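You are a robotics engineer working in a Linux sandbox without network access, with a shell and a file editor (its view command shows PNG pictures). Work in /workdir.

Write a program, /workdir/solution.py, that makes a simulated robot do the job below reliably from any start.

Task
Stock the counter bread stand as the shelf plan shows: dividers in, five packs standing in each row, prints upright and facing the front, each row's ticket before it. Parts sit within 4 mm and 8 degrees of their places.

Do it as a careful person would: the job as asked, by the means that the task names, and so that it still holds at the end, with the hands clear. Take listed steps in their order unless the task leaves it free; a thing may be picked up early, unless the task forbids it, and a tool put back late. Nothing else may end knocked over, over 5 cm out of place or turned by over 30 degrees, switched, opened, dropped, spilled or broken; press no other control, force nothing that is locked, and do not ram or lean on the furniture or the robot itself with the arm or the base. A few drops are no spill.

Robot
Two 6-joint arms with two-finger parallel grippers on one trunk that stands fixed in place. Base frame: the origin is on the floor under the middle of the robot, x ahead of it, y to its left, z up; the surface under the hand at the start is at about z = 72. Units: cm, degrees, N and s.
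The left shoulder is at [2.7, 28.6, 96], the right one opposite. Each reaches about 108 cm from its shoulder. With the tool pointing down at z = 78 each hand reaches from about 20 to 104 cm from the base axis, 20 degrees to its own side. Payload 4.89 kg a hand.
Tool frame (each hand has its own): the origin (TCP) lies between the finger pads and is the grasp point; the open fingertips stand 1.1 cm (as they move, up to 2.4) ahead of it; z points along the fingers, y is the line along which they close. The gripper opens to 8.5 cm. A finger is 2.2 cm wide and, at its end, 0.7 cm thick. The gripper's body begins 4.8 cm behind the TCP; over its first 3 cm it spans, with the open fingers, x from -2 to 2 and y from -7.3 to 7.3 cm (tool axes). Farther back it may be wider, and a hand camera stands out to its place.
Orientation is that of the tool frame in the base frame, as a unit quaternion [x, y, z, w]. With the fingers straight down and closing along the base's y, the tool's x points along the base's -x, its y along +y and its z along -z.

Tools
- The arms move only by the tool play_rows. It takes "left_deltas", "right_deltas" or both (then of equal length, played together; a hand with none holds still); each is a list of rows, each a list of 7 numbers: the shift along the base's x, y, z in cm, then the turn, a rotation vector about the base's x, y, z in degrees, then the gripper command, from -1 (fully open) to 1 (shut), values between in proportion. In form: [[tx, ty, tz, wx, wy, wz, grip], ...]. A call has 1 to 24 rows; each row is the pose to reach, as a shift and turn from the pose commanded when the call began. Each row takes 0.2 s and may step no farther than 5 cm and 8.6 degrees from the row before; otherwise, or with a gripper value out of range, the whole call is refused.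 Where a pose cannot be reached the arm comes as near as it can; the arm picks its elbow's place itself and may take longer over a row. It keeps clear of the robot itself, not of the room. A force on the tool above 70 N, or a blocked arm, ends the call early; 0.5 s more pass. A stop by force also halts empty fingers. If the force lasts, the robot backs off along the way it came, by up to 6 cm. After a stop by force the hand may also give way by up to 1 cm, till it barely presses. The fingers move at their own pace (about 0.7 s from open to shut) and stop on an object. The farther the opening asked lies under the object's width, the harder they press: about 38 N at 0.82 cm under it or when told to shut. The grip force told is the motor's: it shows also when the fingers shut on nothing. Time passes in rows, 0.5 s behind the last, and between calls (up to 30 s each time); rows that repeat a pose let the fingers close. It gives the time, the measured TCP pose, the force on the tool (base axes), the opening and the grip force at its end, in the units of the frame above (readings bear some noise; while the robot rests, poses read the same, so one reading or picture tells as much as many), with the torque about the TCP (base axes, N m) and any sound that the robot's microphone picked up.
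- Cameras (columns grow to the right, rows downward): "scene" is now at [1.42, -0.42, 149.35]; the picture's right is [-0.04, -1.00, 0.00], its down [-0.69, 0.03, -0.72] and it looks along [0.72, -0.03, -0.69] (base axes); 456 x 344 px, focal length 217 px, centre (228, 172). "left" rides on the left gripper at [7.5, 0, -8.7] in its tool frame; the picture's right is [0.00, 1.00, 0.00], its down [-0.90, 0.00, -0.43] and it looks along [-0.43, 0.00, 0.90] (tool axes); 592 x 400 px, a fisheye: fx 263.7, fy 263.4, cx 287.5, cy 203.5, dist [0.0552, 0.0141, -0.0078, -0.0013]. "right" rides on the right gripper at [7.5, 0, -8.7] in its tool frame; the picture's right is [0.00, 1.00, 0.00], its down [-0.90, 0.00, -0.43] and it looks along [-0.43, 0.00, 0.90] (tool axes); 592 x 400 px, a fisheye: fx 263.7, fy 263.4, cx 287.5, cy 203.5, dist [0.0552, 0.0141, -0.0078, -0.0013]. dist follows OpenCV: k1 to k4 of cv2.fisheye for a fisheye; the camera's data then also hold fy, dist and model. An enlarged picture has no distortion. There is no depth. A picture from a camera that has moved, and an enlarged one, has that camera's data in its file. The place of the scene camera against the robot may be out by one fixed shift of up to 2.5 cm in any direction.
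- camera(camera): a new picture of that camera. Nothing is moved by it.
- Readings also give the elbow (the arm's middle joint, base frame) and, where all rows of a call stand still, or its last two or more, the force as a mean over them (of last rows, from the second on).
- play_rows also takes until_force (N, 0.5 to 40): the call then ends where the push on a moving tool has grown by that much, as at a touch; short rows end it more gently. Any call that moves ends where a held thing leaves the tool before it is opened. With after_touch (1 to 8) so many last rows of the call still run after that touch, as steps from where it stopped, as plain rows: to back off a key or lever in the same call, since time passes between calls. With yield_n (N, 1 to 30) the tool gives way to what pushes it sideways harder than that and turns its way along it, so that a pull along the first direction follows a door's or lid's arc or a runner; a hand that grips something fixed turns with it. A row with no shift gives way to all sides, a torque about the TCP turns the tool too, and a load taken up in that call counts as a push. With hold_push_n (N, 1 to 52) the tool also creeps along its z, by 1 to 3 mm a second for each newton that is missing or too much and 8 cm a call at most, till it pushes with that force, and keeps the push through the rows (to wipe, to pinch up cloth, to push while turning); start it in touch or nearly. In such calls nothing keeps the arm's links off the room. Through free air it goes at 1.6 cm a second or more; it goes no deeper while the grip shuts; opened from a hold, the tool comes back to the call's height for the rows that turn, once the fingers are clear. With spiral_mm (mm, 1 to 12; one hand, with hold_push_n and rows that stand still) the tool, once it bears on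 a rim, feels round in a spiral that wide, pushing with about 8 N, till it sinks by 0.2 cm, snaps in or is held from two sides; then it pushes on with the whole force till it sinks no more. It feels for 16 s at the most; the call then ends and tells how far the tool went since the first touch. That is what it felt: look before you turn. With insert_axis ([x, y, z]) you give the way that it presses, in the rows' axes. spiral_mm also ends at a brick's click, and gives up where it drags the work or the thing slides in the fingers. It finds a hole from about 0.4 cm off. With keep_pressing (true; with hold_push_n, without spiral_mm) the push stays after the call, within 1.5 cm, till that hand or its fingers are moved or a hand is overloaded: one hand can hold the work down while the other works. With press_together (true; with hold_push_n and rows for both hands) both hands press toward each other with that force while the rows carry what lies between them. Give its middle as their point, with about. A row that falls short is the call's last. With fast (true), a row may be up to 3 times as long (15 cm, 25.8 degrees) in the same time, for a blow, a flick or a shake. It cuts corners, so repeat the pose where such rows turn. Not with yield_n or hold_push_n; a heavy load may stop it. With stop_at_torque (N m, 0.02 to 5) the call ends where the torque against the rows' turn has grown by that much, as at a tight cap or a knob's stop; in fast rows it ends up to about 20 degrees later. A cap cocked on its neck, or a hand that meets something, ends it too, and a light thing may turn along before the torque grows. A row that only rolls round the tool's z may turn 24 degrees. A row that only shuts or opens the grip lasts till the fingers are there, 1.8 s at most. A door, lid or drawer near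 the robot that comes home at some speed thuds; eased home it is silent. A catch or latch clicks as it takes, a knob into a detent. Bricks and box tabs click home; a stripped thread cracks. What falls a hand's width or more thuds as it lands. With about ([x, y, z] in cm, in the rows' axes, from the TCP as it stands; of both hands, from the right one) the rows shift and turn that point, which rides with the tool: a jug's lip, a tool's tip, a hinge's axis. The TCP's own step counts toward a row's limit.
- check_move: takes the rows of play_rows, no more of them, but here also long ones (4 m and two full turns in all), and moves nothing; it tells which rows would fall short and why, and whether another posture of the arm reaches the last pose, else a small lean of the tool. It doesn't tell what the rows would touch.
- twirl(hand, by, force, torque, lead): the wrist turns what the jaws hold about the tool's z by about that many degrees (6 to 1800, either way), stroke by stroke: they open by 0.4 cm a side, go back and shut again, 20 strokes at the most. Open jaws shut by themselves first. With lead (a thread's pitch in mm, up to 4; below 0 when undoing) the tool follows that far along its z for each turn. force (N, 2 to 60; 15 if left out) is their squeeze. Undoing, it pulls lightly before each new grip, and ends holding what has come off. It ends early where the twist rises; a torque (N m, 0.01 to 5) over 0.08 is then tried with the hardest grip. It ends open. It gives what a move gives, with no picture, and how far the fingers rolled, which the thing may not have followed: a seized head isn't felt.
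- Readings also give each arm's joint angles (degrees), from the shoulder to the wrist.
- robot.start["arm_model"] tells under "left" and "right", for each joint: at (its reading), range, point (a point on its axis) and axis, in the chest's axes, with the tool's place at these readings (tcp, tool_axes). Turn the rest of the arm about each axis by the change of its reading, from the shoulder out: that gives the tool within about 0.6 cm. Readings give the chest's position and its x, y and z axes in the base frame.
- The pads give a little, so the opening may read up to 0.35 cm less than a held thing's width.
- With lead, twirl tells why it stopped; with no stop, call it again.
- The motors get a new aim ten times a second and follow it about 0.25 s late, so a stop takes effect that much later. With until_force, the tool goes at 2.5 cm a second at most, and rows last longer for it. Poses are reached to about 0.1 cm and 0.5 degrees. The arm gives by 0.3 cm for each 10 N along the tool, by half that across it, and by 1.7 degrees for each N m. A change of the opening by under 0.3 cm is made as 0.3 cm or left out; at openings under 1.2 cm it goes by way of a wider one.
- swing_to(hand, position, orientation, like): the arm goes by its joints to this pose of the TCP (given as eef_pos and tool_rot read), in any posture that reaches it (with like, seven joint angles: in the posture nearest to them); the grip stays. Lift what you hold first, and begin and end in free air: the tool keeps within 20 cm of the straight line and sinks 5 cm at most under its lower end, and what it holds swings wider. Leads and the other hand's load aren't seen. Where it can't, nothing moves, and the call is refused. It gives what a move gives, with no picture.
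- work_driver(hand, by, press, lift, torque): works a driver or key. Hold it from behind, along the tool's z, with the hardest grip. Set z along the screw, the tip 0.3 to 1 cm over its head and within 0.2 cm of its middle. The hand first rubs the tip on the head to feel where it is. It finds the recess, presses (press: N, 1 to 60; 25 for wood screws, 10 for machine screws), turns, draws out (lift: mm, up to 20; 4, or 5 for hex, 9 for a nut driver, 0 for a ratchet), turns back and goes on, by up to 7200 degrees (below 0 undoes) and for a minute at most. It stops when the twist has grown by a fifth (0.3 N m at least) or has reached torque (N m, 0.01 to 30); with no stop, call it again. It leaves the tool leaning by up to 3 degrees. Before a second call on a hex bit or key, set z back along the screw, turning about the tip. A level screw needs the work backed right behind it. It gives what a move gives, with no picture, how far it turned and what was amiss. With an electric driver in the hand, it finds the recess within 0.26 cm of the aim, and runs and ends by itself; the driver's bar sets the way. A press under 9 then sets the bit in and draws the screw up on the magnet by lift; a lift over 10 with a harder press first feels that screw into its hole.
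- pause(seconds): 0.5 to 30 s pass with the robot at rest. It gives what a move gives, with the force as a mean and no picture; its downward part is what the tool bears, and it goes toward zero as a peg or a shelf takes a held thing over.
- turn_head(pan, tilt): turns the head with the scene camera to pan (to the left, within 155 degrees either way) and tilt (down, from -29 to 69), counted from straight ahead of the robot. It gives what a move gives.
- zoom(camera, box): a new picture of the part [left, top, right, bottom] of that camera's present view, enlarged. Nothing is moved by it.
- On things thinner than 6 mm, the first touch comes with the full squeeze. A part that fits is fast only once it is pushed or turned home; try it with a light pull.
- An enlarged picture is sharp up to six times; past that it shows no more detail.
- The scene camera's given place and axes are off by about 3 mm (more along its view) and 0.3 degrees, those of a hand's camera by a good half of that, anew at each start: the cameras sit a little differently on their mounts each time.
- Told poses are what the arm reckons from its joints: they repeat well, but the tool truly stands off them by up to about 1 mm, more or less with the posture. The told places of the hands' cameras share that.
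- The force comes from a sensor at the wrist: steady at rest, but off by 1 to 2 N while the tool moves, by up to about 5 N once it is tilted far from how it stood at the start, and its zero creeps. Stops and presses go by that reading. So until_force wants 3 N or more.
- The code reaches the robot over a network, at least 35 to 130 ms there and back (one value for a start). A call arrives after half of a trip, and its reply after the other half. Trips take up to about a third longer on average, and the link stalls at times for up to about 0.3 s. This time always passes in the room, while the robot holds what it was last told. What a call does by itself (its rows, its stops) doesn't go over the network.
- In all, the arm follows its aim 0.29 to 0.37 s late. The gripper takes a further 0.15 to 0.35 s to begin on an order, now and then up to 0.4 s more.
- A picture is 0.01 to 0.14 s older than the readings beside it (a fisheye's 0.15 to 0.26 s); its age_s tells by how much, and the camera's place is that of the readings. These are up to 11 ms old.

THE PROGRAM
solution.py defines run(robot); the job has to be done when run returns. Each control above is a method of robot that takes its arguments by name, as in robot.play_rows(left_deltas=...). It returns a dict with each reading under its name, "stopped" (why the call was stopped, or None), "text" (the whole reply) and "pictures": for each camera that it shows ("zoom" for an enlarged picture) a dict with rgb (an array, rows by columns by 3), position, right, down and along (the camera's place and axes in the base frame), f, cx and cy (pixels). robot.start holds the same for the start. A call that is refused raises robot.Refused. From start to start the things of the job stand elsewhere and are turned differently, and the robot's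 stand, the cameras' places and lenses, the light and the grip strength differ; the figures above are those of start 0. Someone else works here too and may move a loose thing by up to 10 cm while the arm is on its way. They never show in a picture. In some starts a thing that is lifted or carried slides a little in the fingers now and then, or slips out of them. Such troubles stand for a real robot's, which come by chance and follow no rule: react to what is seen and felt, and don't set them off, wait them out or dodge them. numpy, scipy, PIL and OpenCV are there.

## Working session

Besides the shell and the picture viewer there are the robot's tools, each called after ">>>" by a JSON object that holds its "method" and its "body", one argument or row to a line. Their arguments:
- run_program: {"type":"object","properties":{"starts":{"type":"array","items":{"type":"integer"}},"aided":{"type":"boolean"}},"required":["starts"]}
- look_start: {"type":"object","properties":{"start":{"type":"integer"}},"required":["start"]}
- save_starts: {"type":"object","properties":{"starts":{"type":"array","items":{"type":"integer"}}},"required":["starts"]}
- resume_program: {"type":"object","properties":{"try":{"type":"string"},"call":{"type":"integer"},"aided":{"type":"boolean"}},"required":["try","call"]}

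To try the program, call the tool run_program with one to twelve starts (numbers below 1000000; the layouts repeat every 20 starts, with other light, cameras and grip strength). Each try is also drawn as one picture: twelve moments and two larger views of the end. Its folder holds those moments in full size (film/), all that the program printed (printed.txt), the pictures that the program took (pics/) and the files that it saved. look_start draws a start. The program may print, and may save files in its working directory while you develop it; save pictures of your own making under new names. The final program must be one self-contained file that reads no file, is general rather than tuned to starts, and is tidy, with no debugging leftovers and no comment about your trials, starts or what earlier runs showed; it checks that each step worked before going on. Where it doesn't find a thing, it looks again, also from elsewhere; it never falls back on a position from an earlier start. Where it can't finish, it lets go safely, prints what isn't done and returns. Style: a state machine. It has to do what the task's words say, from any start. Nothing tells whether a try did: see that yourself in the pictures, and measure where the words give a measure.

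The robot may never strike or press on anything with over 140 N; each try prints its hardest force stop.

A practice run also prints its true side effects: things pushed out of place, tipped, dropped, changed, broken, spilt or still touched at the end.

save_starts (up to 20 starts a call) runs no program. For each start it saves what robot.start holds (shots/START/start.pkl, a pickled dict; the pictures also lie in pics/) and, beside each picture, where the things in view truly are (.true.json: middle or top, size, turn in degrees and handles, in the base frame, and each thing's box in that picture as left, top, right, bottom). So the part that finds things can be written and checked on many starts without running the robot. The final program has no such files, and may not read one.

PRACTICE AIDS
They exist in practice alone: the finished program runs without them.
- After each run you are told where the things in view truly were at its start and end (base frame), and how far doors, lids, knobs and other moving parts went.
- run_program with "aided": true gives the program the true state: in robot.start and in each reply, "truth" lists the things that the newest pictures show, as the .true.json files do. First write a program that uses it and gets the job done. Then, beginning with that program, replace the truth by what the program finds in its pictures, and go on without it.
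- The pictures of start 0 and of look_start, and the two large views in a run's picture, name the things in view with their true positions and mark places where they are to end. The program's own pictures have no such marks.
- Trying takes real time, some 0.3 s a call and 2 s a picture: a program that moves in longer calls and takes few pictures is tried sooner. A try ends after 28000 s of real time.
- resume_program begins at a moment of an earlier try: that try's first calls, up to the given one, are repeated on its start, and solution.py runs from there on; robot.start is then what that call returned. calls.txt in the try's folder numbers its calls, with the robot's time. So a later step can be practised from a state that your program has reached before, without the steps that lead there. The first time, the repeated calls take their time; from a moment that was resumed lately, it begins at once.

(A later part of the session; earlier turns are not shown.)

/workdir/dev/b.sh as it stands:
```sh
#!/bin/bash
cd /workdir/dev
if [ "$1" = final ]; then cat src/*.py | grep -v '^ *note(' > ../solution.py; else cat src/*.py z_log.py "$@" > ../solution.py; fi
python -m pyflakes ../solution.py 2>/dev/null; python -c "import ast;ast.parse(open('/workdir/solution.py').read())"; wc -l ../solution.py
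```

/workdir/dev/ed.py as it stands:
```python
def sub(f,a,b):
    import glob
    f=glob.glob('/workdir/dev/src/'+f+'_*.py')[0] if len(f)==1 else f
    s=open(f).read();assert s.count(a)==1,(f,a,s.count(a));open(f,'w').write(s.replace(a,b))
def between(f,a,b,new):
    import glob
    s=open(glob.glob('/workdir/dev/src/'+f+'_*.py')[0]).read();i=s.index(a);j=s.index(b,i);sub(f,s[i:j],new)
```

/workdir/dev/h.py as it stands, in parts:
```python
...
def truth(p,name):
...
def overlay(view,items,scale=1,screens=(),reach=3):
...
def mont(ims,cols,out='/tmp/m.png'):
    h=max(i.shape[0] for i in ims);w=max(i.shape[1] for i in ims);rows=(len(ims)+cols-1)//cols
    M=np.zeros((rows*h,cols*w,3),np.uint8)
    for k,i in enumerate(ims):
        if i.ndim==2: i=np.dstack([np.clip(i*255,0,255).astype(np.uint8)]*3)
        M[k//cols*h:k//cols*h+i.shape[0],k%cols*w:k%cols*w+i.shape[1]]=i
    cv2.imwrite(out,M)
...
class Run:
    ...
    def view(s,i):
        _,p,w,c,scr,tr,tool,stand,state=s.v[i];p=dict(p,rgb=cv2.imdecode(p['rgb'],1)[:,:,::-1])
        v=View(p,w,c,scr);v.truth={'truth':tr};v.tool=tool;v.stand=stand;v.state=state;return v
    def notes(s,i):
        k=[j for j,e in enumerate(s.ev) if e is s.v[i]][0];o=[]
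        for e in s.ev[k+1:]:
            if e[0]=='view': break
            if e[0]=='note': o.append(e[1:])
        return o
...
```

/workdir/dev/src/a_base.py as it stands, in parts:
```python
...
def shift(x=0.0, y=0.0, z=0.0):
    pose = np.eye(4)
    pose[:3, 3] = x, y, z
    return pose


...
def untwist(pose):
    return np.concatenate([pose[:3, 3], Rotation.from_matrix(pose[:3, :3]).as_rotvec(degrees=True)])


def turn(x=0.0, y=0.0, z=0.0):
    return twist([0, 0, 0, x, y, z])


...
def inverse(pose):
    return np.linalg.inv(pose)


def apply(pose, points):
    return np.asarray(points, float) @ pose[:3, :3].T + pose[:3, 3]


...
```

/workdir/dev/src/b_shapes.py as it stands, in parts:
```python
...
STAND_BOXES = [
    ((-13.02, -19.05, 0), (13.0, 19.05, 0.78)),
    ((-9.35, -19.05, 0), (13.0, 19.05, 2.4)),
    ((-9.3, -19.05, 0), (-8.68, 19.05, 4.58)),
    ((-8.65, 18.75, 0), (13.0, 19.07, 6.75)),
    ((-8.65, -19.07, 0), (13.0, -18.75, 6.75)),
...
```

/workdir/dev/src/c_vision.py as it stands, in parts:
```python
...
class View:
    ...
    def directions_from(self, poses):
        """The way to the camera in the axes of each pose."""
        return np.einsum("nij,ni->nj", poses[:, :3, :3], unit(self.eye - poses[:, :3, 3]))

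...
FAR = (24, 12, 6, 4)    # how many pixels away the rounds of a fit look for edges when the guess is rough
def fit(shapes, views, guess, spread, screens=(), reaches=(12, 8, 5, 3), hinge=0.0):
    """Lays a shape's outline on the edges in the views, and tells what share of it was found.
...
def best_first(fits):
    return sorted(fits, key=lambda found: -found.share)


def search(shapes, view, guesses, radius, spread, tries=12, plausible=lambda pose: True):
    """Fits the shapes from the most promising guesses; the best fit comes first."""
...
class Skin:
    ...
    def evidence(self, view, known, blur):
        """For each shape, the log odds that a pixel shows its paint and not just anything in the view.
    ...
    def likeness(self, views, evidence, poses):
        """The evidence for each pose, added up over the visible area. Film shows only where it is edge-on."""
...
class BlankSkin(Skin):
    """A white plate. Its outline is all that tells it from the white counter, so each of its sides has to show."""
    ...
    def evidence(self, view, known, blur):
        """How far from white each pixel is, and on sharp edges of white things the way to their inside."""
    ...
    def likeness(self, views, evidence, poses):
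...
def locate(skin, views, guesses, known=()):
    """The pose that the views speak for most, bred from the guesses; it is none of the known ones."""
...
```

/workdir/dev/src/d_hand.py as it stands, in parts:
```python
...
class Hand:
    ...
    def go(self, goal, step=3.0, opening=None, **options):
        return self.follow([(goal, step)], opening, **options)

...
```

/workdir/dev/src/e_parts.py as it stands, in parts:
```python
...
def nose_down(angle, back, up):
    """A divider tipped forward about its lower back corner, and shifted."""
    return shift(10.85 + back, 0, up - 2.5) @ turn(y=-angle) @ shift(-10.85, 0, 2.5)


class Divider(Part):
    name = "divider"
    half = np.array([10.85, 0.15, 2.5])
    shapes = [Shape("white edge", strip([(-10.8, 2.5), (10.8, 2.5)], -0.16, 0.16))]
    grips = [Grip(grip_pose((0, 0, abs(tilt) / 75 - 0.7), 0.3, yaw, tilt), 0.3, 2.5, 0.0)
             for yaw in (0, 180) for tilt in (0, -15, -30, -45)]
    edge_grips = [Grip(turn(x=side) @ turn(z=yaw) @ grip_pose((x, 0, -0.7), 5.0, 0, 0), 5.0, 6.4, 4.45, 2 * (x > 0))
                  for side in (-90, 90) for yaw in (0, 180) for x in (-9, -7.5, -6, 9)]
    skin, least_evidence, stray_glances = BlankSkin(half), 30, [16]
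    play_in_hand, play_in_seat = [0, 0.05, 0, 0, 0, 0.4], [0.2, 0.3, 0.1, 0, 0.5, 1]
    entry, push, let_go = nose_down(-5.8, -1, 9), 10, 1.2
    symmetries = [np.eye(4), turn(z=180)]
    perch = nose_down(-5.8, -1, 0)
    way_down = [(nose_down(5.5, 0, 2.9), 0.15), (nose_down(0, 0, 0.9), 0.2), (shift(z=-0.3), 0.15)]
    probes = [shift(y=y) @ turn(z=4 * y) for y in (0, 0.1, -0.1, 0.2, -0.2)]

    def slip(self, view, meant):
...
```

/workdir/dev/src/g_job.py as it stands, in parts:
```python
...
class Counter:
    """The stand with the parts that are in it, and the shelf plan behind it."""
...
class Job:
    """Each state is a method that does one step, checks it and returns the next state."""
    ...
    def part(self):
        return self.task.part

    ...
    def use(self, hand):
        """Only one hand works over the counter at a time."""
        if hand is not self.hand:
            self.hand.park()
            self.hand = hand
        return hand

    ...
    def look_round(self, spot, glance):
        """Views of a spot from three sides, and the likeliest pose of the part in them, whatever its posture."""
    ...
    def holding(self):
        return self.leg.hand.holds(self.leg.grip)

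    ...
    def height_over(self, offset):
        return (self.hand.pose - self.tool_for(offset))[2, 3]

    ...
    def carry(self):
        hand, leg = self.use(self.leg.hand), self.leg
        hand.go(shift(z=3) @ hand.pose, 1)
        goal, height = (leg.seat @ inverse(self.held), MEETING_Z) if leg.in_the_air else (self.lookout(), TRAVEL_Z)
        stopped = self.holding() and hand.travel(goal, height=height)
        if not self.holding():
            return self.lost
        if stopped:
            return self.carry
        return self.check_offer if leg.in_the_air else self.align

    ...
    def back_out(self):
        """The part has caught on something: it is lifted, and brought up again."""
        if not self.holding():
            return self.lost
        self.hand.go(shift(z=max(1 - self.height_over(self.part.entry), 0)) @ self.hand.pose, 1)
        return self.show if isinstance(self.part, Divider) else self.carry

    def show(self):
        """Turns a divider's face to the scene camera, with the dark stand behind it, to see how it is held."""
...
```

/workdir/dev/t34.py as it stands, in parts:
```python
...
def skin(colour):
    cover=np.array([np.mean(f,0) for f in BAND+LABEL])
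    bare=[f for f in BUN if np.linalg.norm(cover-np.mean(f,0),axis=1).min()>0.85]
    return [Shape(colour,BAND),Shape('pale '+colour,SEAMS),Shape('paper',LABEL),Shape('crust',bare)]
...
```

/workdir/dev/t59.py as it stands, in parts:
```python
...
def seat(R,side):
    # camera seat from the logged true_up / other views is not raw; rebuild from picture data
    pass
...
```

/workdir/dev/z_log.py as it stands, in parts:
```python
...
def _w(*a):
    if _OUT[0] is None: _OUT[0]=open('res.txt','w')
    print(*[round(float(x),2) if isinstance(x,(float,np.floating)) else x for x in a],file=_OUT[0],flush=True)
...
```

View /tmp/m.png

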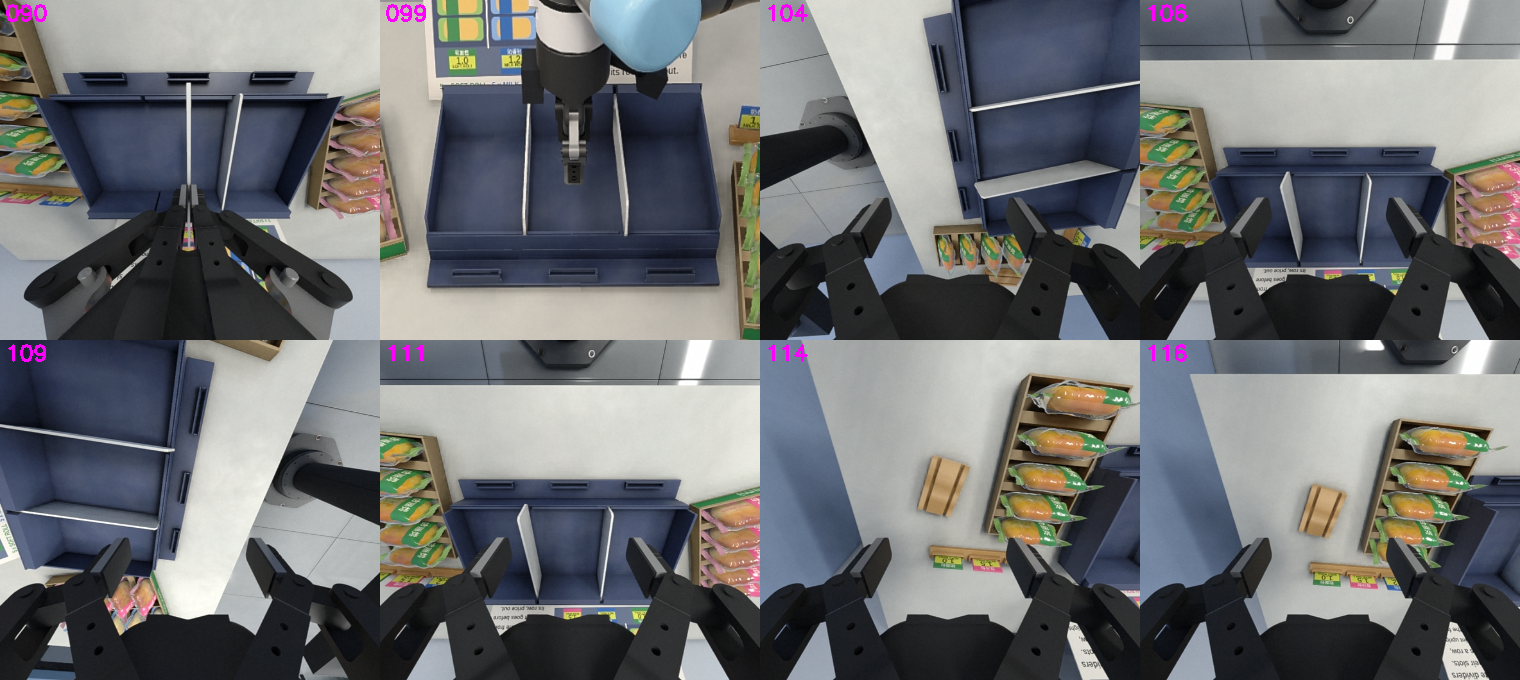

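```bash
cd /workdir/dev && cat z_log.py | cut -c1-220; cat x9.py x10.py | cut -c1-200 | head -40
```

```text
# ======== DEV LOGGER
import pickle,time,traceback
_EV=[];_OUT=[None];_J=[None];_TR=[None]
np.set_printoptions(suppress=True,precision=2,linewidth=200)
_N={'divider':'divider','green pack':'soft roll pack','blue pack':'milk roll pack','pink pack':'bean roll pack','green ticket':'soft roll ticket','blue ticket':'milk roll ticket','pink ticket':'bean roll ticket'}
def _truth(name):
    o=[]
    for t in _TR[0] or []:
        if name in t['name']:
            P=shift(*t['centre'])@turn(z=t['yaw']+90)
            if 'stand' in t['name']: P[2,3]=72
            o.append((P,t))
    return o
def _w(*a):
    if _OUT[0] is None: _OUT[0]=open('res.txt','w')
    print(*[round(float(x),2) if isinstance(x,(float,np.floating)) else x for x in a],file=_OUT[0],flush=True)
def note(tag,*a):
    _EV.append(('note',tag,a))
    if tag=='stand':
        T=_truth('stand');P=a[1];_w('   stand',a[0],untwist(inverse(T[0][0])@P)[[0,1,2,5]] if T else (P[:3,3],round(heading(P),1)))
    elif tag=='part':
        P=a[2];T=sorted(_truth(_N[a[0]]),key=lambda t:apart(t[0],P)[0]);S=_J[0].counter.stand;r=untwist(inverse(levelled(P))@P)[3:5]
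        e=''
        if T and apart(T[0][0],P)[0]<3: e='err %s dyaw %.1f truetilt %s'%(levelled(P)[:3,:3].T@(P-T[0][0])[:3,3],(heading(P)-heading(T[0][0])+90)%180-90,T[0][1]['tilt'])
        _w('   part',a[0],float(a[1]),'at',(inverse(S)@P)[:3,3],'roll,lean',r.round(1),'yaw %.1f'%heading(inverse(S)@P),e)
    elif tag=='shown': _w('  ',tag,*a[:2])
    elif tag in('in','sag'): _w('  ',tag,*a,_near())
    else: _w('  ',tag,*a)
def _near():
    J=_J[0];T=sorted(_truth(_N[J.part.name]),key=lambda t:apart(t[0],J.hand.pose)[0]);S=_truth('stand')
    if not T or not S: return ''
    S=shift(*S[0][0][:3,3])@turn(z=heading(J.counter.stand));P,t=T[0]
    return 'TRUE %s y%d t%d h%s'%((inverse(S)@P)[:3,3],heading(inverse(S)@P),t['tilt'],t['foot_top_z'])
class _Proxy:
    def __init__(s,r): s.r=r;s.start=r.start;s.Refused=r.Refused;s.n=0;_TR[0]=r.start.get('truth')
    def __getattr__(s,name):
        def f(**k):
            r=getattr(s.r,name)(**k);s.n+=1
            if r.get('truth'): _TR[0]=r['truth']
            _EV.append(('call',s.n,name,{a:b for a,b in r.items() if a not in('pictures','text')},[a for a in k],[v[-1][6] for a,v in k.items() if 'deltas' in a]))
            if r.get('stopped'): _w('   STOP call',s.n,r['stopped'][:60],*[(r[h+'_eef_pos'],r[h+'_wrist_force']) for h in('left','right') if h+'_deltas' in k],_near() if 'left the tool' in r['stopped'] else '')
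            if 'thud' in r['text']: _w('   THUD call',s.n)
            return r
        return f
_vi=View.__init__
def _view(s,picture,white,correction,screens=()):
    _vi(s,picture,white,correction,screens)
    if not np.isscalar(white):
        _EV.append(('view',dict(picture,rgb=cv2.imencode('.jpg',picture['rgb'][:,:,::-1],[1,96,cv2.IMWRITE_JPEG_SAMPLING_FACTOR,cv2.IMWRITE_JPEG_SAMPLING_FACTOR_444])[1]),white,correction,list(screens),_TR[0],_J[0].hand.
        _w('   view',sum(e[0]=='view' for e in _EV)-1)
def run(robot):
    View.__init__=_view
    p=_Proxy(robot);job=_J[0]=Job(p);t0=time.time();job.state=''
    import inspect
    src=inspect.getsource(Job) if False else None
    names=[n for n in vars(Job) if not n.startswith('_')];names=names[names.index('prepare'):]
    def wrap(n,f):
        def g(*a):
            job.state=n
            _w(n,job.part.name if job.todo else '',len(job.counter.placed),'call',p.n,'t',job.link.readings.get('time_s'),*a);_EV.append(('state',n));return f(*a)
        g.__name__=n;return g
    for n in names: setattr(job,n,wrap(n,getattr(job,n)))
    try: job.run()
    except Exception: _w(traceback.format_exc());print('CRASH')
    finally:
        try:
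            if job.counter.stand is not None:
                v=job.scene.look(apply(job.counter.stand,[(x,y,z) for x in(-15,14) for y in(-20,20) for z in(0,10)]))
                cv2.imwrite('end.png',np.clip(v.colour[:,:,::-1]*200,0,255).astype(np.uint8))
                if _TR[0]:
                    S=_truth('stand')[0][0]
                    for n in _N.values(): _w('END',n,*['(%.1f %.1f %.1f y%d t%d)'%(*(inverse(S)@P)[:3,3],heading(inverse(S)@P),t['tilt']) for P,t in _truth(n)])
        except Exception: _w(traceback.format_exc())
        _w('real',time.time()-t0);pickle.dump(_EV,open('log.pkl','wb'))

# inject a displaced divider grip
_sz=Job.seize;_seen=set()
def _seize(s,leg,pose):
    k=len(s.counter.placed)
    if isinstance(s.part,Divider) and k not in _seen:
        _seen.add(k);r=np.random.default_rng(int(abs(pose[0,3])*1000))
        d=[r.uniform(-1.5,1.5),0,r.uniform(0,1.9),0,r.choice([-1,1,1])*r.uniform(6,24),0]
        _w('   INJ',untwist(inverse(twist(d))));pose=pose@twist(d)
    return _sz(s,leg,pose)
Job.seize=_seize
def run(robot):
    def say(r):
        print(r['time_s'],r['stopped'],r['right_eef_pos'],r['right_opening'],r['right_grasp_force'],r['right_wrist_force'],[(t['centre'],t['yaw'],t['tilt']) for t in r.get('truth') or [] if 'soft roll
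    print(robot.start['text'][:robot.start['text'].find('time_s')]);say(robot.start)
    for k in range(1): say(robot.pause(seconds=0.5))
```

```bash
cd /workdir/dev && PYTHONPATH=. python - <<'E'
from ed import sub,between
sub('g','''        if not self.holding():
            return self.lost
        self.hand.go(shift(z=max(1 - self.height_over(self.part.entry), 0)) @ self.hand.pose, 1)
        return self.show''','''        self.hand.go(shift(z=max(1 - self.height_over(self.part.entry), 0)) @ self.hand.pose, 1)
        if not self.holding():
            return self.lost
        return self.show''')
sub('e','BlankSkin(half), 30, [16]','BlankSkin(half), 30, [16, 38]')
E
cat > x17.py <<'E'
_tasks=Counter.tasks
Counter.tasks=lambda s:_tasks(s)[:2]
_tu=Job.true_up
def _true_up(self):
    _tu(self);c=self.counter;c.placed.append(self.todo.pop(0));self.use(self.hands[1])
    for spot in ((-13,0),(1,-6.3),(-11,-25),(14,-1),(0,30)):
        for g in (16,38): _w('   spot',spot,g);self.look_round(apply(c.stand,(*spot,3)),g)
    self.last_seen=[apply(c.stand,(1,-6.3,3))]
    return self.trace
Job.true_up=_true_up
E
./b.sh x17.py
```

```text
2124 ../solution.py
```

>>> {"method": "resume_program", "body": {
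  "try": "065_start112",
  "call": 94,
  "aided": true
}}

```text
start 112: the program ran to its end; ended at 1078 s after 374 calls; force stops 0; side effects: none; picture: runs/066_start112/film.png
truly, at the start (base frame, cm): counter bread stand middle [76.5, 1.0, 76.0], turned -90.0 degrees; row divider middle [71.3, -41.3, 75.3], turned -108.0 degrees; row divider middle [70.2, -44.8, 75.3], turned -108.0 degrees; fresh soft roll pack middle [58.0, -26.3, 75.7], turned -96.0 degrees; fresh soft roll pack middle [63.2, -26.9, 75.7], turned -96.0 degrees; fresh soft roll pack middle [68.4, -27.4, 75.7], turned -96.0 degrees; fresh soft roll pack middle [73.5, -27.9, 75.7], turned -96.0 degrees; fresh soft roll pack middle [78.6, -28.4, 75.7], turned -97.0 degrees; soft roll ticket middle [86.6, -42.1, 75.0], turned -96.0 degrees; fresh milk roll pack middle [65.0, 42.2, 75.7], turned -72.0 degrees; fresh milk roll pack middle [69.9, 43.8, 75.7], turned -72.0 degrees; fresh milk roll pack middle [74.9, 45.4, 75.7], turned -72.0 degrees; fresh milk roll pack middle [79.8, 47.1, 75.7], turned -72.0 degrees; fresh milk roll pack middle [84.6, 48.7, 75.7], turned -72.0 degrees; milk roll ticket middle [88.2, -27.0, 75.0], turned -96.0 degrees; fresh bean roll pack middle [68.9, 30.3, 75.7], turned -72.0 degrees
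truly, at the end (base frame, cm): counter bread stand middle [76.5, 1.0, 76.0], turned -90.0 degrees; row divider middle [77.7, -5.5, 78.0], turned -89.0 degrees; row divider middle [78.4, 7.3, 76.9], turned -90.0 degrees; fresh soft roll pack middle [58.0, -26.3, 75.7], turned -96.0 degrees; fresh soft roll pack middle [63.2, -26.9, 75.7], turned -96.0 degrees; fresh soft roll pack middle [68.4, -27.4, 75.7], turned -96.0 degrees; fresh soft roll pack middle [73.5, -27.9, 75.7], turned -96.0 degrees; fresh soft roll pack middle [78.6, -28.4, 75.7], turned -97.0 degrees; soft roll ticket middle [86.6, -42.1, 75.0], turned -96.0 degrees; fresh milk roll pack middle [65.0, 42.2, 75.7], turned -72.0 degrees; fresh milk roll pack middle [69.9, 43.8, 75.7], turned -72.0 degrees; fresh milk roll pack middle [74.9, 45.4, 75.7], turned -72.0 degrees; fresh milk roll pack middle [79.8, 47.1, 75.7], turned -72.0 degrees; fresh milk roll pack middle [84.6, 48.7, 75.7], turned -72.0 degrees; milk roll ticket middle [88.2, -27.0, 75.0], turned -96.0 degrees; fresh bean roll pack middle [68.9, 30.3, 75.7], turned -72.0 degrees
Trouble: a divider is not to be found.
Not done: divider.
```

```bash
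cd /workdir/dev && grep -v '  view' ../runs/066_start112/res.txt | head -42 | cut -c1-170; cat > t113.py <<'E'
exec(open('/workdir/dev/h.py').read())
R=Run('066_start112');D=Divider()
I=[i for i in range(len(R.v)) if any(x[0]=='part' for x in R.notes(i))][:12];print(I)
print([t for t in R.view(I[0]).truth['truth'] if 'divider' in t['name']][0])
for i in I:
    V=[R.view(j) for j in(i-2,i-1,i)];S=V[0].stand;known=[(D.skin,S@shift(1.9,6.3,4.9))]
    ev=[D.skin.evidence(v,known,1.6) for v in V]
    G=np.array([shift(77.7,-5.5,78.0)@turn(z=1)@turn(x=r)@turn(y=5.8) for r in(-8,-4,0,4,8,12)])
    f=locate(D.skin,V,G,known)
    print(i,D.skin.likeness(V,ev,G).round(),[round(float(v.directions_from(G[2:3])[0,1]),2) for v in V],round(f.share),untwist(inverse(S)@f.pose).round(1))
E
python t113.py
```

```text
prepare  0 call 0 t 187.3
survey  0 call 12 t 203.6
   stand 0.85 [ 0.02 -0.    0.02  0.14]
read_plan  0 call 23 t 213.2
true_up divider 0 call 23 t 213.2
   aim 0.03 0.79 0.8
   aim 0.04 0.8 0.77
   spot (-13, 0) 16
   part divider 20.81 at [-15.49 -10.08   0.13] roll,lean [   8.2 -128.3] yaw 81.9 
   spot (-13, 0) 38
   part divider 15.31 at [-15.55  -9.4    0.26] roll,lean [72.8 62.4] yaw 9.7 
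   spot (1, -6.3) 16
   part divider 18.04 at [-15.43 -10.04   0.4 ] roll,lean [-79.4  -6.1] yaw -96.3 
   spot (1, -6.3) 38
   part divider 13.85 at [-16.5   -6.2    6.89] roll,lean [81.4 -3.1] yaw 93.5 
   spot (-11, -25) 16
   part divider 19.85 at [-24.79 -27.73   0.07] roll,lean [ -8.9 127.1] yaw 80.3 
   spot (-11, -25) 38
   part divider 18.66 at [-25.07 -28.67   0.15] roll,lean [82.1  5.1] yaw 83.7 
   spot (14, -1) 16
   part divider 15.54 at [22.78 -8.62  0.25] roll,lean [-79.6   7.2] yaw 99.1 
   spot (14, -1) 38
   part divider 12.83 at [22.43  5.99  0.32] roll,lean [ -15.6 -126.7] yaw 106.8 
   spot (0, 30) 16
   part divider 20.17 at [ 8.39 21.6   0.3 ] roll,lean [ 86.7 -14. ] yaw -163.3 
   spot (0, 30) 38
   part divider 14.62 at [ 9.66 23.72  1.08] roll,lean [ 28.5 117.8] yaw -143.6 
trace divider 1 call 103 t 419.1
   part divider 14.8 at [-12.86  -3.75  11.08] roll,lean [  0.4 170. ] yaw -89.6 
   part divider 15.47 at [-15.64 -10.23   0.31] roll,lean [  -7.9 -133.8] yaw -82.5 
find divider 1 call 117 t 455.1
find divider 1 call 122 t 469.4
   part divider 17.73 at [-15.39 -10.1    0.42] roll,lean [78.   3.9] yaw 85.6 
   part divider 13.17 at [-20.89   1.72   0.16] roll,lean [ 85.7 -18.1] yaw 70.5 
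   part divider 25.5 at [ -2.46 -38.63   0.3 ] roll,lean [ 82.2 -15. ] yaw 11.1 
   part divider 20.29 at [ -2.11 -38.57   0.3 ] roll,lean [-78.8  -4.4] yaw 166.7 
   part divider 26.91 at [ -2.34 -38.61   0.28] roll,lean [-82.4   7.8] yaw -177.8 
   part divider 23.88 at [ -2.29 -38.77   0.31] roll,lean [86.6 14.6] yaw 155.1 
   part divider 23.74 at [ -2.25 -38.42   0.29] roll,lean [  -1. -138.] yaw 172.0 
   part divider 25.66 at [ -2.49 -38.55   0.21] roll,lean [ -18.5 -122.9] yaw -169.4 
   part divider 24.85 at [ -2.18 -38.77   0.29] roll,lean [  -2.8 -128.1] yaw -3.7 
   part divider 19.36 at [-25.11 -32.52   0.04] roll,lean [  14.9 -123.8] yaw 75.0 
[10, 13, 16, 19, 22, 25, 28, 31, 34, 37, 40, 43]
{'name': 'row divider', 'centre': [77.7, -5.5, 78.0], 'size': [0.3, 21.7, 5.0], 'yaw': -89.0, 'tilt': 6, 'foot_top_z': [74.4, 81.7]}
10 [ 5. 11. 15. 18. 18. 13.] [0.47, 0.21, -0.05] 20 [   1.1   -6.5    6.2   -9.4    9.4 -178. ]
13 [-0.  1.  1. -3. -3. -3.] [0.74, 0.19, -0.44] 3 [   1.2   -6.4    6.6 -176.8   -2.1    5.4]
16 [-0.  0.  1.  1.  0. -4.] [0.32, 0.02, -0.31] 9 [   1.4   -6.5    6.6   -7.6    5.9 -178.5]
19 [-3. -1. -0. -0. -2. -5.] [0.67, 0.02, -0.67] 4 [   0.8   -6.6    6.3   -8.4    4.8 -177.8]
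22 [-3. -2. -2. -5. -6. -6.] [-0.37, -0.5, -0.7] 3 [ 1.3 -4.6  6.5 36.4  6.4  0. ]
25 [2. 5. 7. 6. 7. 4.] [-0.05, -0.45, -0.86] 8 [   1.1   -6.4    5.6    2.3 -172.     2.9]
28 [-1.  1.  2.  2.  1. -2.] [0.39, 0.16, -0.18] 12 [   0.2   -6.4    7.     0.8 -174.4   -7.7]
31 [-2. -1. -1.  2.  1. -2.] [0.64, 0.28, -0.48] 8 [ 0.2 -6.9  5.3  5.9 -2.9  4.7]
34 [4. 4. 4. 4. 4. 4.] [0.88, 0.82, 0.77] 4 [  1.1 -11.   12.    0.2 -59.9   3. ]
37 [4. 4. 4. 4. 4. 4.] [0.94, 0.82, 0.71] 5 [  3.6  -9.7  14.  -24.6 -12.6   5.2]
40 [ 0.  1.  0.  1.  1. -5.] [0.32, 0.02, -0.31] 8 [   0.2   -6.5    6.8 -176.6   -2.4    8.9]
43 [-1. -0.  0. -1. -2. -5.] [0.67, 0.02, -0.63] 4 [   1.4   -6.5    6.2 -177.1   -3.2    9. ]
```

```bash
cd /workdir/dev && for f in $(grep -l '^lost divider' ../runs/0[2-6]*/res.txt); do echo $(echo $f | cut -d/ -f3) $(grep -q -E 'dropplan|INJ' $f && echo INJ) $(grep -B6 -A14 '^lost divider' $f | grep -v -E 'view|stand|DROP|THUD|STOP' | awk '/^ +part/{printf "{%s %s %s %s %s r%s %s %s} ",$3,$5,$6,$7,$8,$10,$11,$12;next} /^[a-z]/{printf "%s ",$1}' | cut -c1-230); done
```

```text
026_start12 INJ {1.0 [ -5.17 -42.45 3.3 rroll,lean [-0. -0.]} grasp carry lost choose find approach {1.0 [ -6.23 -45.9 3.3 rroll,lean [ 0.} grasp carry lost choose inspect
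026_start14 INJ {1.0 [ 5.08 -43.23 3.3 rroll,lean [-0. 0.]} grasp carry lost choose find approach {1.0 [ 6.46 -46.61 3.3 rroll,lean [-0. 0.]} grasp carry lost choose inspect
026_start2 INJ {1.0 [ 2.74 -45.29 3.3 rroll,lean [-0. 0.]} grasp carry lost choose find approach {1.0 [ 3.68 -48.76 3.3 rroll,lean [-0. 0.]} grasp carry lost choose inspect
026_start5 INJ {1.0 [ -2.05 -44.01 3.3 rroll,lean [ 0.} grasp carry lost choose find approach {1.0 [ -2.58 -47.65 3.3 rroll,lean [ 0.} grasp carry lost choose inspect
026_start6 INJ {1.0 [ 0.31 -43.18 3.3 rroll,lean [0. 0.]} grasp carry lost choose find approach {1.0 [ 0.34 -43.38 3.3 rroll,lean [0. 0.]} grasp carry lost choose inspect
026_start7 INJ {1.0 [ 1.57 -47.94 3.3 rroll,lean [-0. 0.]} grasp carry lost choose find approach {1.0 [ 0.1 -44.75 3.3 rroll,lean [-0. 0.]} grasp carry lost choose inspect
026_start8 INJ {1.0 [ -1.79 -47.23 3.3 rroll,lean [-0. -0.]} grasp carry lost choose find approach {1.0 [ -1.31 -43.65 3.3 rroll,lean [-0. -0.]} grasp carry lost choose inspect
026_start9 INJ {1.0 [ -2.02 -40.38 3.3 rroll,lean [-0. 0.]} grasp carry lost choose find approach {1.0 [ -2.15 -43.99 3.3 rroll,lean [-0. 0.]} grasp carry lost choose inspect
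036_start66 back_out carry lost trace find approach aim {1.0 [ 0.96 -46.71 3.3 rroll,lean [0. 0.]} grasp carry lost trace find
038_start12 INJ {1.0 [ -5.09 -42.45 3.3 rroll,lean [ 0.} grasp carry lost trace {52.27 [ -4.56 -38.1 0.46] r[ -1.4 142.3]} {50.91 [ -4.51 -37.94 0.01] r[85.4 -0.2] yaw} judge approach drag
038_start5 INJ {1.0 [ -2.05 -43.94 3.3 rroll,lean [0. 0.]} grasp carry lost trace {24.0 [-14.45 -11.68 4.25] roll,lean r6.1 -152.8] yaw} {21.5 [-16.59 -8.72 8.77] roll,lean r-0.6 -168. ]} find approach
038_start6 INJ {1.0 [ 0.32 -43.21 3.3 rroll,lean [0. 0.]} grasp carry lost trace {42.54 [ -0.85 -36.99 0.58] r[-72. 1.4] yaw} {40.92 [ -0.81 -36.79 0.17] r[ 0.7 136.2]} judge approach drag {1.0 [ 1.21 -46.59 3.3 rroll,lean [0. 0.]} grasp carry l
038_start7 INJ grasp carry lost trace {30.23 [ 0.43 -22.42 0.78] r[ 5.1 146.2]} {39.98 [ 0.37 -22.15 0.09] r[-83.9 -10.5] yaw} judge approach drag grasp carry lost trace {54.18 [ -5.54 -22.32 0.19] r[ 66.6 -73.1]} {56.86 [ -5.54 -22.33 0.16] r[
038_start9 INJ {1.0 [ -2.05 -40.35 3.3 rroll,lean [0. 0.]} grasp carry lost trace {57.5 [ -0.69 -28.65 7.34] r[-31.1 109.9] yaw} judge approach grasp carry check_offer {1.0 [ -1.98 -43.94 3.3 rroll,lean [0. 0.]} grasp carry lost trace {64.82 [ -
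039_start80 back_out carry lost trace {60.9 [ 2.14 -8.23 5.55] r[-56.3 77.5] yaw} judge approach grasp carry check_offer take_over
041_start1 INJ {1.0 [ -9.79 -46.8 3.3 rroll,lean [ 0.} grasp carry lost trace {29.29 [-18.88 -41.86 0.26] roll,lean r12.8 -123.8] yaw} {27.95 [-18.92 -41.87 0.32] roll,lean r-6. ] yaw} find approach show carry lost trace {63.4 [-16.54 0.08 0.19]
042_start12 INJ {1.0 [ -5.15 -42.42 3.3 rroll,lean [-0. -0.]} grasp carry lost trace {53.1 [ -3.28 -38.25 0.53] r[73. -0.4] yaw} {49.94 [ -3.27 -38.05 0.04] r[84.7 -2.9] yaw} judge approach grasp carry lost trace {59.27 [ -3.35 -38.15 -0.01] r[87
042_start14 INJ {1.0 [ 5.1 -43.29 3.3 rroll,lean [0. 0.]} grasp carry lost trace {67.4 [ 2.55 -13.97 5.88] r[ 61.6 -63.7]} judge approach grasp carry check_offer take_over {1.0 [ 6.59 -46.58 3.3 rroll,lean [-0. 0.]} grasp carry lost trace {52.8 [
042_start3 INJ grasp carry lost trace {66.02 [42.11 5.98 3.21] roll,lean r1.3 -157.6] yaw} {67.53 [42.19 5.97 3.24] roll,lean r0.6] yaw 108.2} judge approach grasp grasp carry lost trace {54.19 [38.24 8.78 2.07] roll,lean r43.5] yaw -72.1} {67.6
042_start7 INJ grasp carry lost trace {18.32 [-13.72 -13.31 5.31] roll,lean r31.5] yaw 133.7} find approach aim {1.0 [ 1.55 -47.99 3.3 rroll,lean [ 0.}
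042_start9 INJ {1.0 [ -2.06 -40.33 3.3 rroll,lean [0. 0.]} grasp carry lost trace {48.41 [ -0.15 -33.78 7.2 rroll,lean [-81.7 -42.7]} {63.18 [ -0.12 -33.79 7.27] r[-87.4 16.3] yaw} judge approach grasp {1.0 [ -1.96 -43.97 3.3 rroll,lean [-0. 0.]
```

```bash
cd /workdir/dev && python - <<'E'
import glob,re,collections
C=collections.Counter();sides=collections.defaultdict(list)
for f in sorted(glob.glob('/workdir/runs/0[3-6]*/res.txt')):
    n=f.split('/')[3]
    if n[:3]<'036' or n[:3] in('038','041','042','037','040'): continue
    t=open(f).read()
    if 'INJ' in t: continue
    seen=set()
    for m in re.finditer(r'perch divider (\d).*\n((?: .*\n)*)(\w+)',t):
        first=m[1] not in seen;seen.add(m[1])
        if first: C[m[1],m[3]]+=1
        s=re.search(r'sag (.*)',m[2]);y=re.search(r'sides (\S+)',m[2])
        if y and first: sides[m[1]].append(float(y[1]))
        if m[3]!='feel_wall' or not first: print(n,m[1],m[3],s[1][:95],y and y[1])
print(C)
import numpy as np
for k,v in sides.items(): print(k,np.mean(v).round(3),np.std(v).round(3),np.percentile(v,[0,10,90,100]))
E
```

```text
036_start62 0 feel_sides 0.66 [-0.3 -0.1  1.1]  None
036_start62 1 feel_sides 0.05 [ 0.2 -0.1  0.5]  None
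036_start65 0 feel_sides -0.0 [-0.1  0.9  4.2]  None
036_start65 1 feel_sides -0.01 [0.2 1.1 0.7]  None
036_start66 0 back_out 3.04 [0.2 0.5 1.5]  None
036_start66 0 back_out 3.05 [-0.1 -0.3 -0.4]  None
036_start66 0 back_out 3.04 [1.1 1.  0.8]  None
036_start66 0 back_out 3.05 [-0.5  1.   1. ]  None
036_start67 0 feel_sides 0.06 [ 0.1 -0.2  0.7]  None
036_start67 1 feel_sides -0.03 [-0.3 -0.4  3.3]  None
036_start68 0 feel_sides 0.17 [0.4 0.2 1.5]  None
036_start68 1 feel_sides -0.01 [0.3 0.  1.3]  None
036_start69 0 feel_sides 0.08 [-0.2  1.4  1.2]  None
036_start69 1 feel_sides 0.03 [-0.4  0.3  1. ]  None
036_start70 0 feel_sides 0.07 [-0.5 -0.6  1.9]  None
036_start70 1 feel_sides 0.07 [-0.3 -0.2  1. ]  None
036_start71 0 feel_sides -0.0 [ 1.1  1.3 -0.3]  None
036_start71 1 feel_sides 0.41 [0.5 0.7 1. ]  None
036_start72 0 feel_sides 0.09 [0.  0.  1.4]  None
036_start72 1 feel_sides 0.01 [-0.3  0.1  1.7]  None
036_start73 0 feel_sides 0.16 [ 0.4 -0.6  1.7]  None
036_start73 1 feel_sides 0.04 [-1.3  0.3 -0.4]  None
036_start83 0 feel_sides 0.07 [-1.5  0.8  1.6]  None
036_start83 1 feel_sides 0.06 [-1.1  0.4  1. ]  None
036_start84 0 feel_sides 0.06 [-0.5  0.5  0.7]  None
036_start84 0 feel_sides -0.05 [-0.5  0.6  0.4]  None
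036_start84 0 feel_sides 0.08 [-2.6 -0.2  0.6]  None
036_start84 1 feel_sides 0.34 [-0.3  0.4  1. ]  None
039_start80 1 back_out 4.58 [-0.4 -0.3  1.2]  None
039_start80 1 back_out 4.55 [-0.2 -0.1  0.4]  None
039_start80 1 back_out 4.82 [ 0.4 -0.4  0.7]  None
039_start80 1 back_out 4.78 [-0.5 -0.4  0.6]  None
039_start80 1 back_out 4.53 [-0.1 -0.5  0.3]  None
039_start80 1 back_out 4.54 [-0.3 -0.5  0.5]  None
039_start80 1 back_out 4.51 [-0.4 -0.6  0.6]  None
039_start80 1 back_out 4.77 [-0.7 -0.5  1.4]  None
039_start80 1 back_out 4.76 [ 0.3 -0.4  0.1]  None
039_start80 1 back_out 4.51 [-0.2 -0.2  0.6]  None
039_start80 1 back_out 4.49 [-0.8 -0.6  1.1]  None
039_start80 1 back_out 4.46 [ 0.1  0.4 -0.1]  None
039_start80 1 back_out 4.71 [-0.1 -0.2  1. ]  None
039_start80 1 back_out 4.73 [-0.1 -0.2  0.1]  None
039_start80 1 back_out 4.45 [-0.4 -0.4  0.8]  None
039_start80 1 back_out 4.45 [-0.6 -0.5  0.5]  None
039_start80 1 feel_wall -0.01 [0.4 2.4 0.2]  0.17
055_start12 0 feel_wall -0.01 [-0.5 -0.3  0.5] TRUE [0.87 6.3  6.2 ] y0 t5 h[74.7, 81.7] -0.01
055_start3 1 back_out 5.29 [ 0.2 -0.9  0.4] TRUE [ 1.16 -6.09 11.3 ] y0 t4 h[80.1, 86.5] None
055_start3 1 feel_wall 0.3 [ 0.  -1.7  0.6] TRUE [ 1.2  -6.29  6.3 ] y0 t4 h[75.0, 81.6] -0.06
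064_start8 0 feel_wall 0.07 [-0.3 -2.7  0.2] TRUE [1.35 6.34 6.1 ] y0 t6 h[74.5, 81.6] -0.03
Counter({('0', 'feel_wall'): 52, ('1', 'feel_wall'): 52, ('0', 'feel_sides'): 11, ('1', 'feel_sides'): 11, ('0', 'back_out'): 1})
0 0.009 0.089 [-0.23  -0.088  0.147  0.22 ]
1 -0.001 0.091 [-0.25  -0.108  0.107  0.2  ]
```

```bash
cd /workdir/dev && cat > t114.py <<'E'
exec(open('/workdir/dev/h.py').read())
D=Divider();ims=[]
def in_slot(views,seat,screens):
    guesses=[seat@nose_down(*way)@turn(x=roll) for way in((0,0,0),(-5.8,-1,0),(15,0.3,5.6)) for roll in(-8,8)]
    return [fit(D.skin.shapes,views,g,[1,0.5,1,8,5,2],screens,reaches=FAR) for g in guesses]
for run in ['066_start112','042_start14','042_start7','039_start80','038_start5','042_start3']:
    R=Run(run);I=[i for i in range(len(R.v)) if any(x[0]=='part' and x[1][0]=='divider' for x in R.notes(i)) and R.v[i][8] in('trace','true_up','find')][:10 if run[:3]=='066' else 3]
    for i in I:
        V=[R.view(j) for j in(i-2,i-1,i)];S=V[0].stand;t=time.time()
        F=in_slot(V,S@shift(1.9,-6.3,4.9),[(S,*b) for b in STAND_BOXES]);f=best_first(F)[0]
        print(run,i,np.round([x.share for x in F],2),untwist(inverse(S)@f.pose).round(1),'%.1fs'%(time.time()-t))
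        if run[:3]=='066' and i in(10,16): ims+=[overlay(v,[(D.skin.shapes[0],f.pose)],.7,[(S,*b) for b in STAND_BOXES]) for v in V]
mont(ims,3)
E
python t114.py
```

```text
066_start112 10 [0.98 0.95 0.98 0.95 0.98 0.94] [ 1.2 -6.5  6.1  0.5  6.1  1.4] 0.2s
066_start112 13 [0.79 0.79 0.79 0.79 0.31 0.41] [ 1.2 -6.6  6.   0.   6.3  1.4] 0.2s
066_start112 16 [0.85 0.87 0.86 0.85 0.86 0.86] [ 1.3 -6.6  6.  -0.1  6.   1.4] 0.2s
066_start112 19 [0.78 0.81 0.8  0.8  0.73 0.81] [ 1.4 -6.6  6.   0.4  6.   1.4] 0.2s
066_start112 22 [0.57 0.59 0.59 0.59 0.22 0.29] [ 1.2 -6.7  6.2  0.6  5.6  0.9] 0.2s
066_start112 25 [0.83 0.79 0.94 0.91 0.79 0.8 ] [ 1.2 -6.6  6.  -0.3  6.5  1.4] 0.2s
066_start112 28 [0.73 0.73 0.72 0.72 0.72 0.73] [ 1.6 -6.7  5.9  0.1  5.5  1.5] 0.2s
066_start112 31 [0.74 0.74 0.74 0.74 0.24 0.43] [ 1.2 -6.6  6.   0.3  6.   1.4] 0.2s
066_start112 34 [0.72 0.66 0.79 0.61 0.   0.  ] [ 1.2 -6.3  5.9 -7.7  6.5  0.5] 0.2s
066_start112 37 [0. 0. 0. 0. 0. 0.] [ 1.9 -6.3  4.9 -8.   0.  -0. ] 0.1s
042_start14 12 [0.04 0.03 0.03 0.03 0.05 0.04] [  2.5  -6.1   7.3 -13.4 -14.3   1.1] 0.2s
042_start14 20 [0.01 0.04 0.03 0.02 0.04 0.06] [  1.8  -6.3   7.6   7.3 -16.3   1.5] 0.2s
042_start14 23 [0. 0. 0. 0. 0. 0.] [ 1.9 -6.3  4.9 -8.  -0.   0. ] 0.1s
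042_start7 12 [0.08 0.06 0.06 0.03 0.06 0.06] [ 2.4 -6.7  4.2 -3.6  0.9 -0.2] 0.2s
042_start7 26 [0.07 0.06 0.04 0.03 0.05 0.05] [ 2.5 -6.7  4.  -3.3  1.5  0.2] 0.2s
042_start7 29 [0. 0. 0. 0. 0. 0.] [ 1.9 -6.3  4.9 -8.  -0.  -0. ] 0.1s
039_start80 33 [0.46 0.32 0.35 0.31 0.43 0.53] [  1.3  -7.1   7.6  30.  -16.6   1.9] 0.2s
038_start5 12 [0.05 0.04 0.05 0.06 0.05 0.05] [ 1.9 -6.3  6.2  9.3  4.7 -0.7] 0.2s
038_start5 15 [0.08 0.06 0.08 0.06 0.07 0.08] [ 1.4 -6.7  5.1 -8.7  8.7 -0.4] 0.2s
038_start5 31 [0. 0. 0. 0. 0. 0.] [ 1.9 -6.3  4.9 -8.   0.   0. ] 0.1s
042_start3 12 [0.   0.   0.   0.   0.04 0.17] [  1.7  -6.4   7.5   7.7 -14.6   0.8] 0.2s
042_start3 15 [0. 0. 0. 0. 0. 0.] [ 1.9 -6.3  4.9 -8.   0.  -0. ] 0.1s
042_start3 18 [0. 0. 0. 0. 0. 0.] [ 1.9 -6.3  4.9 -8.   0.  -0. ] 0.1s
```

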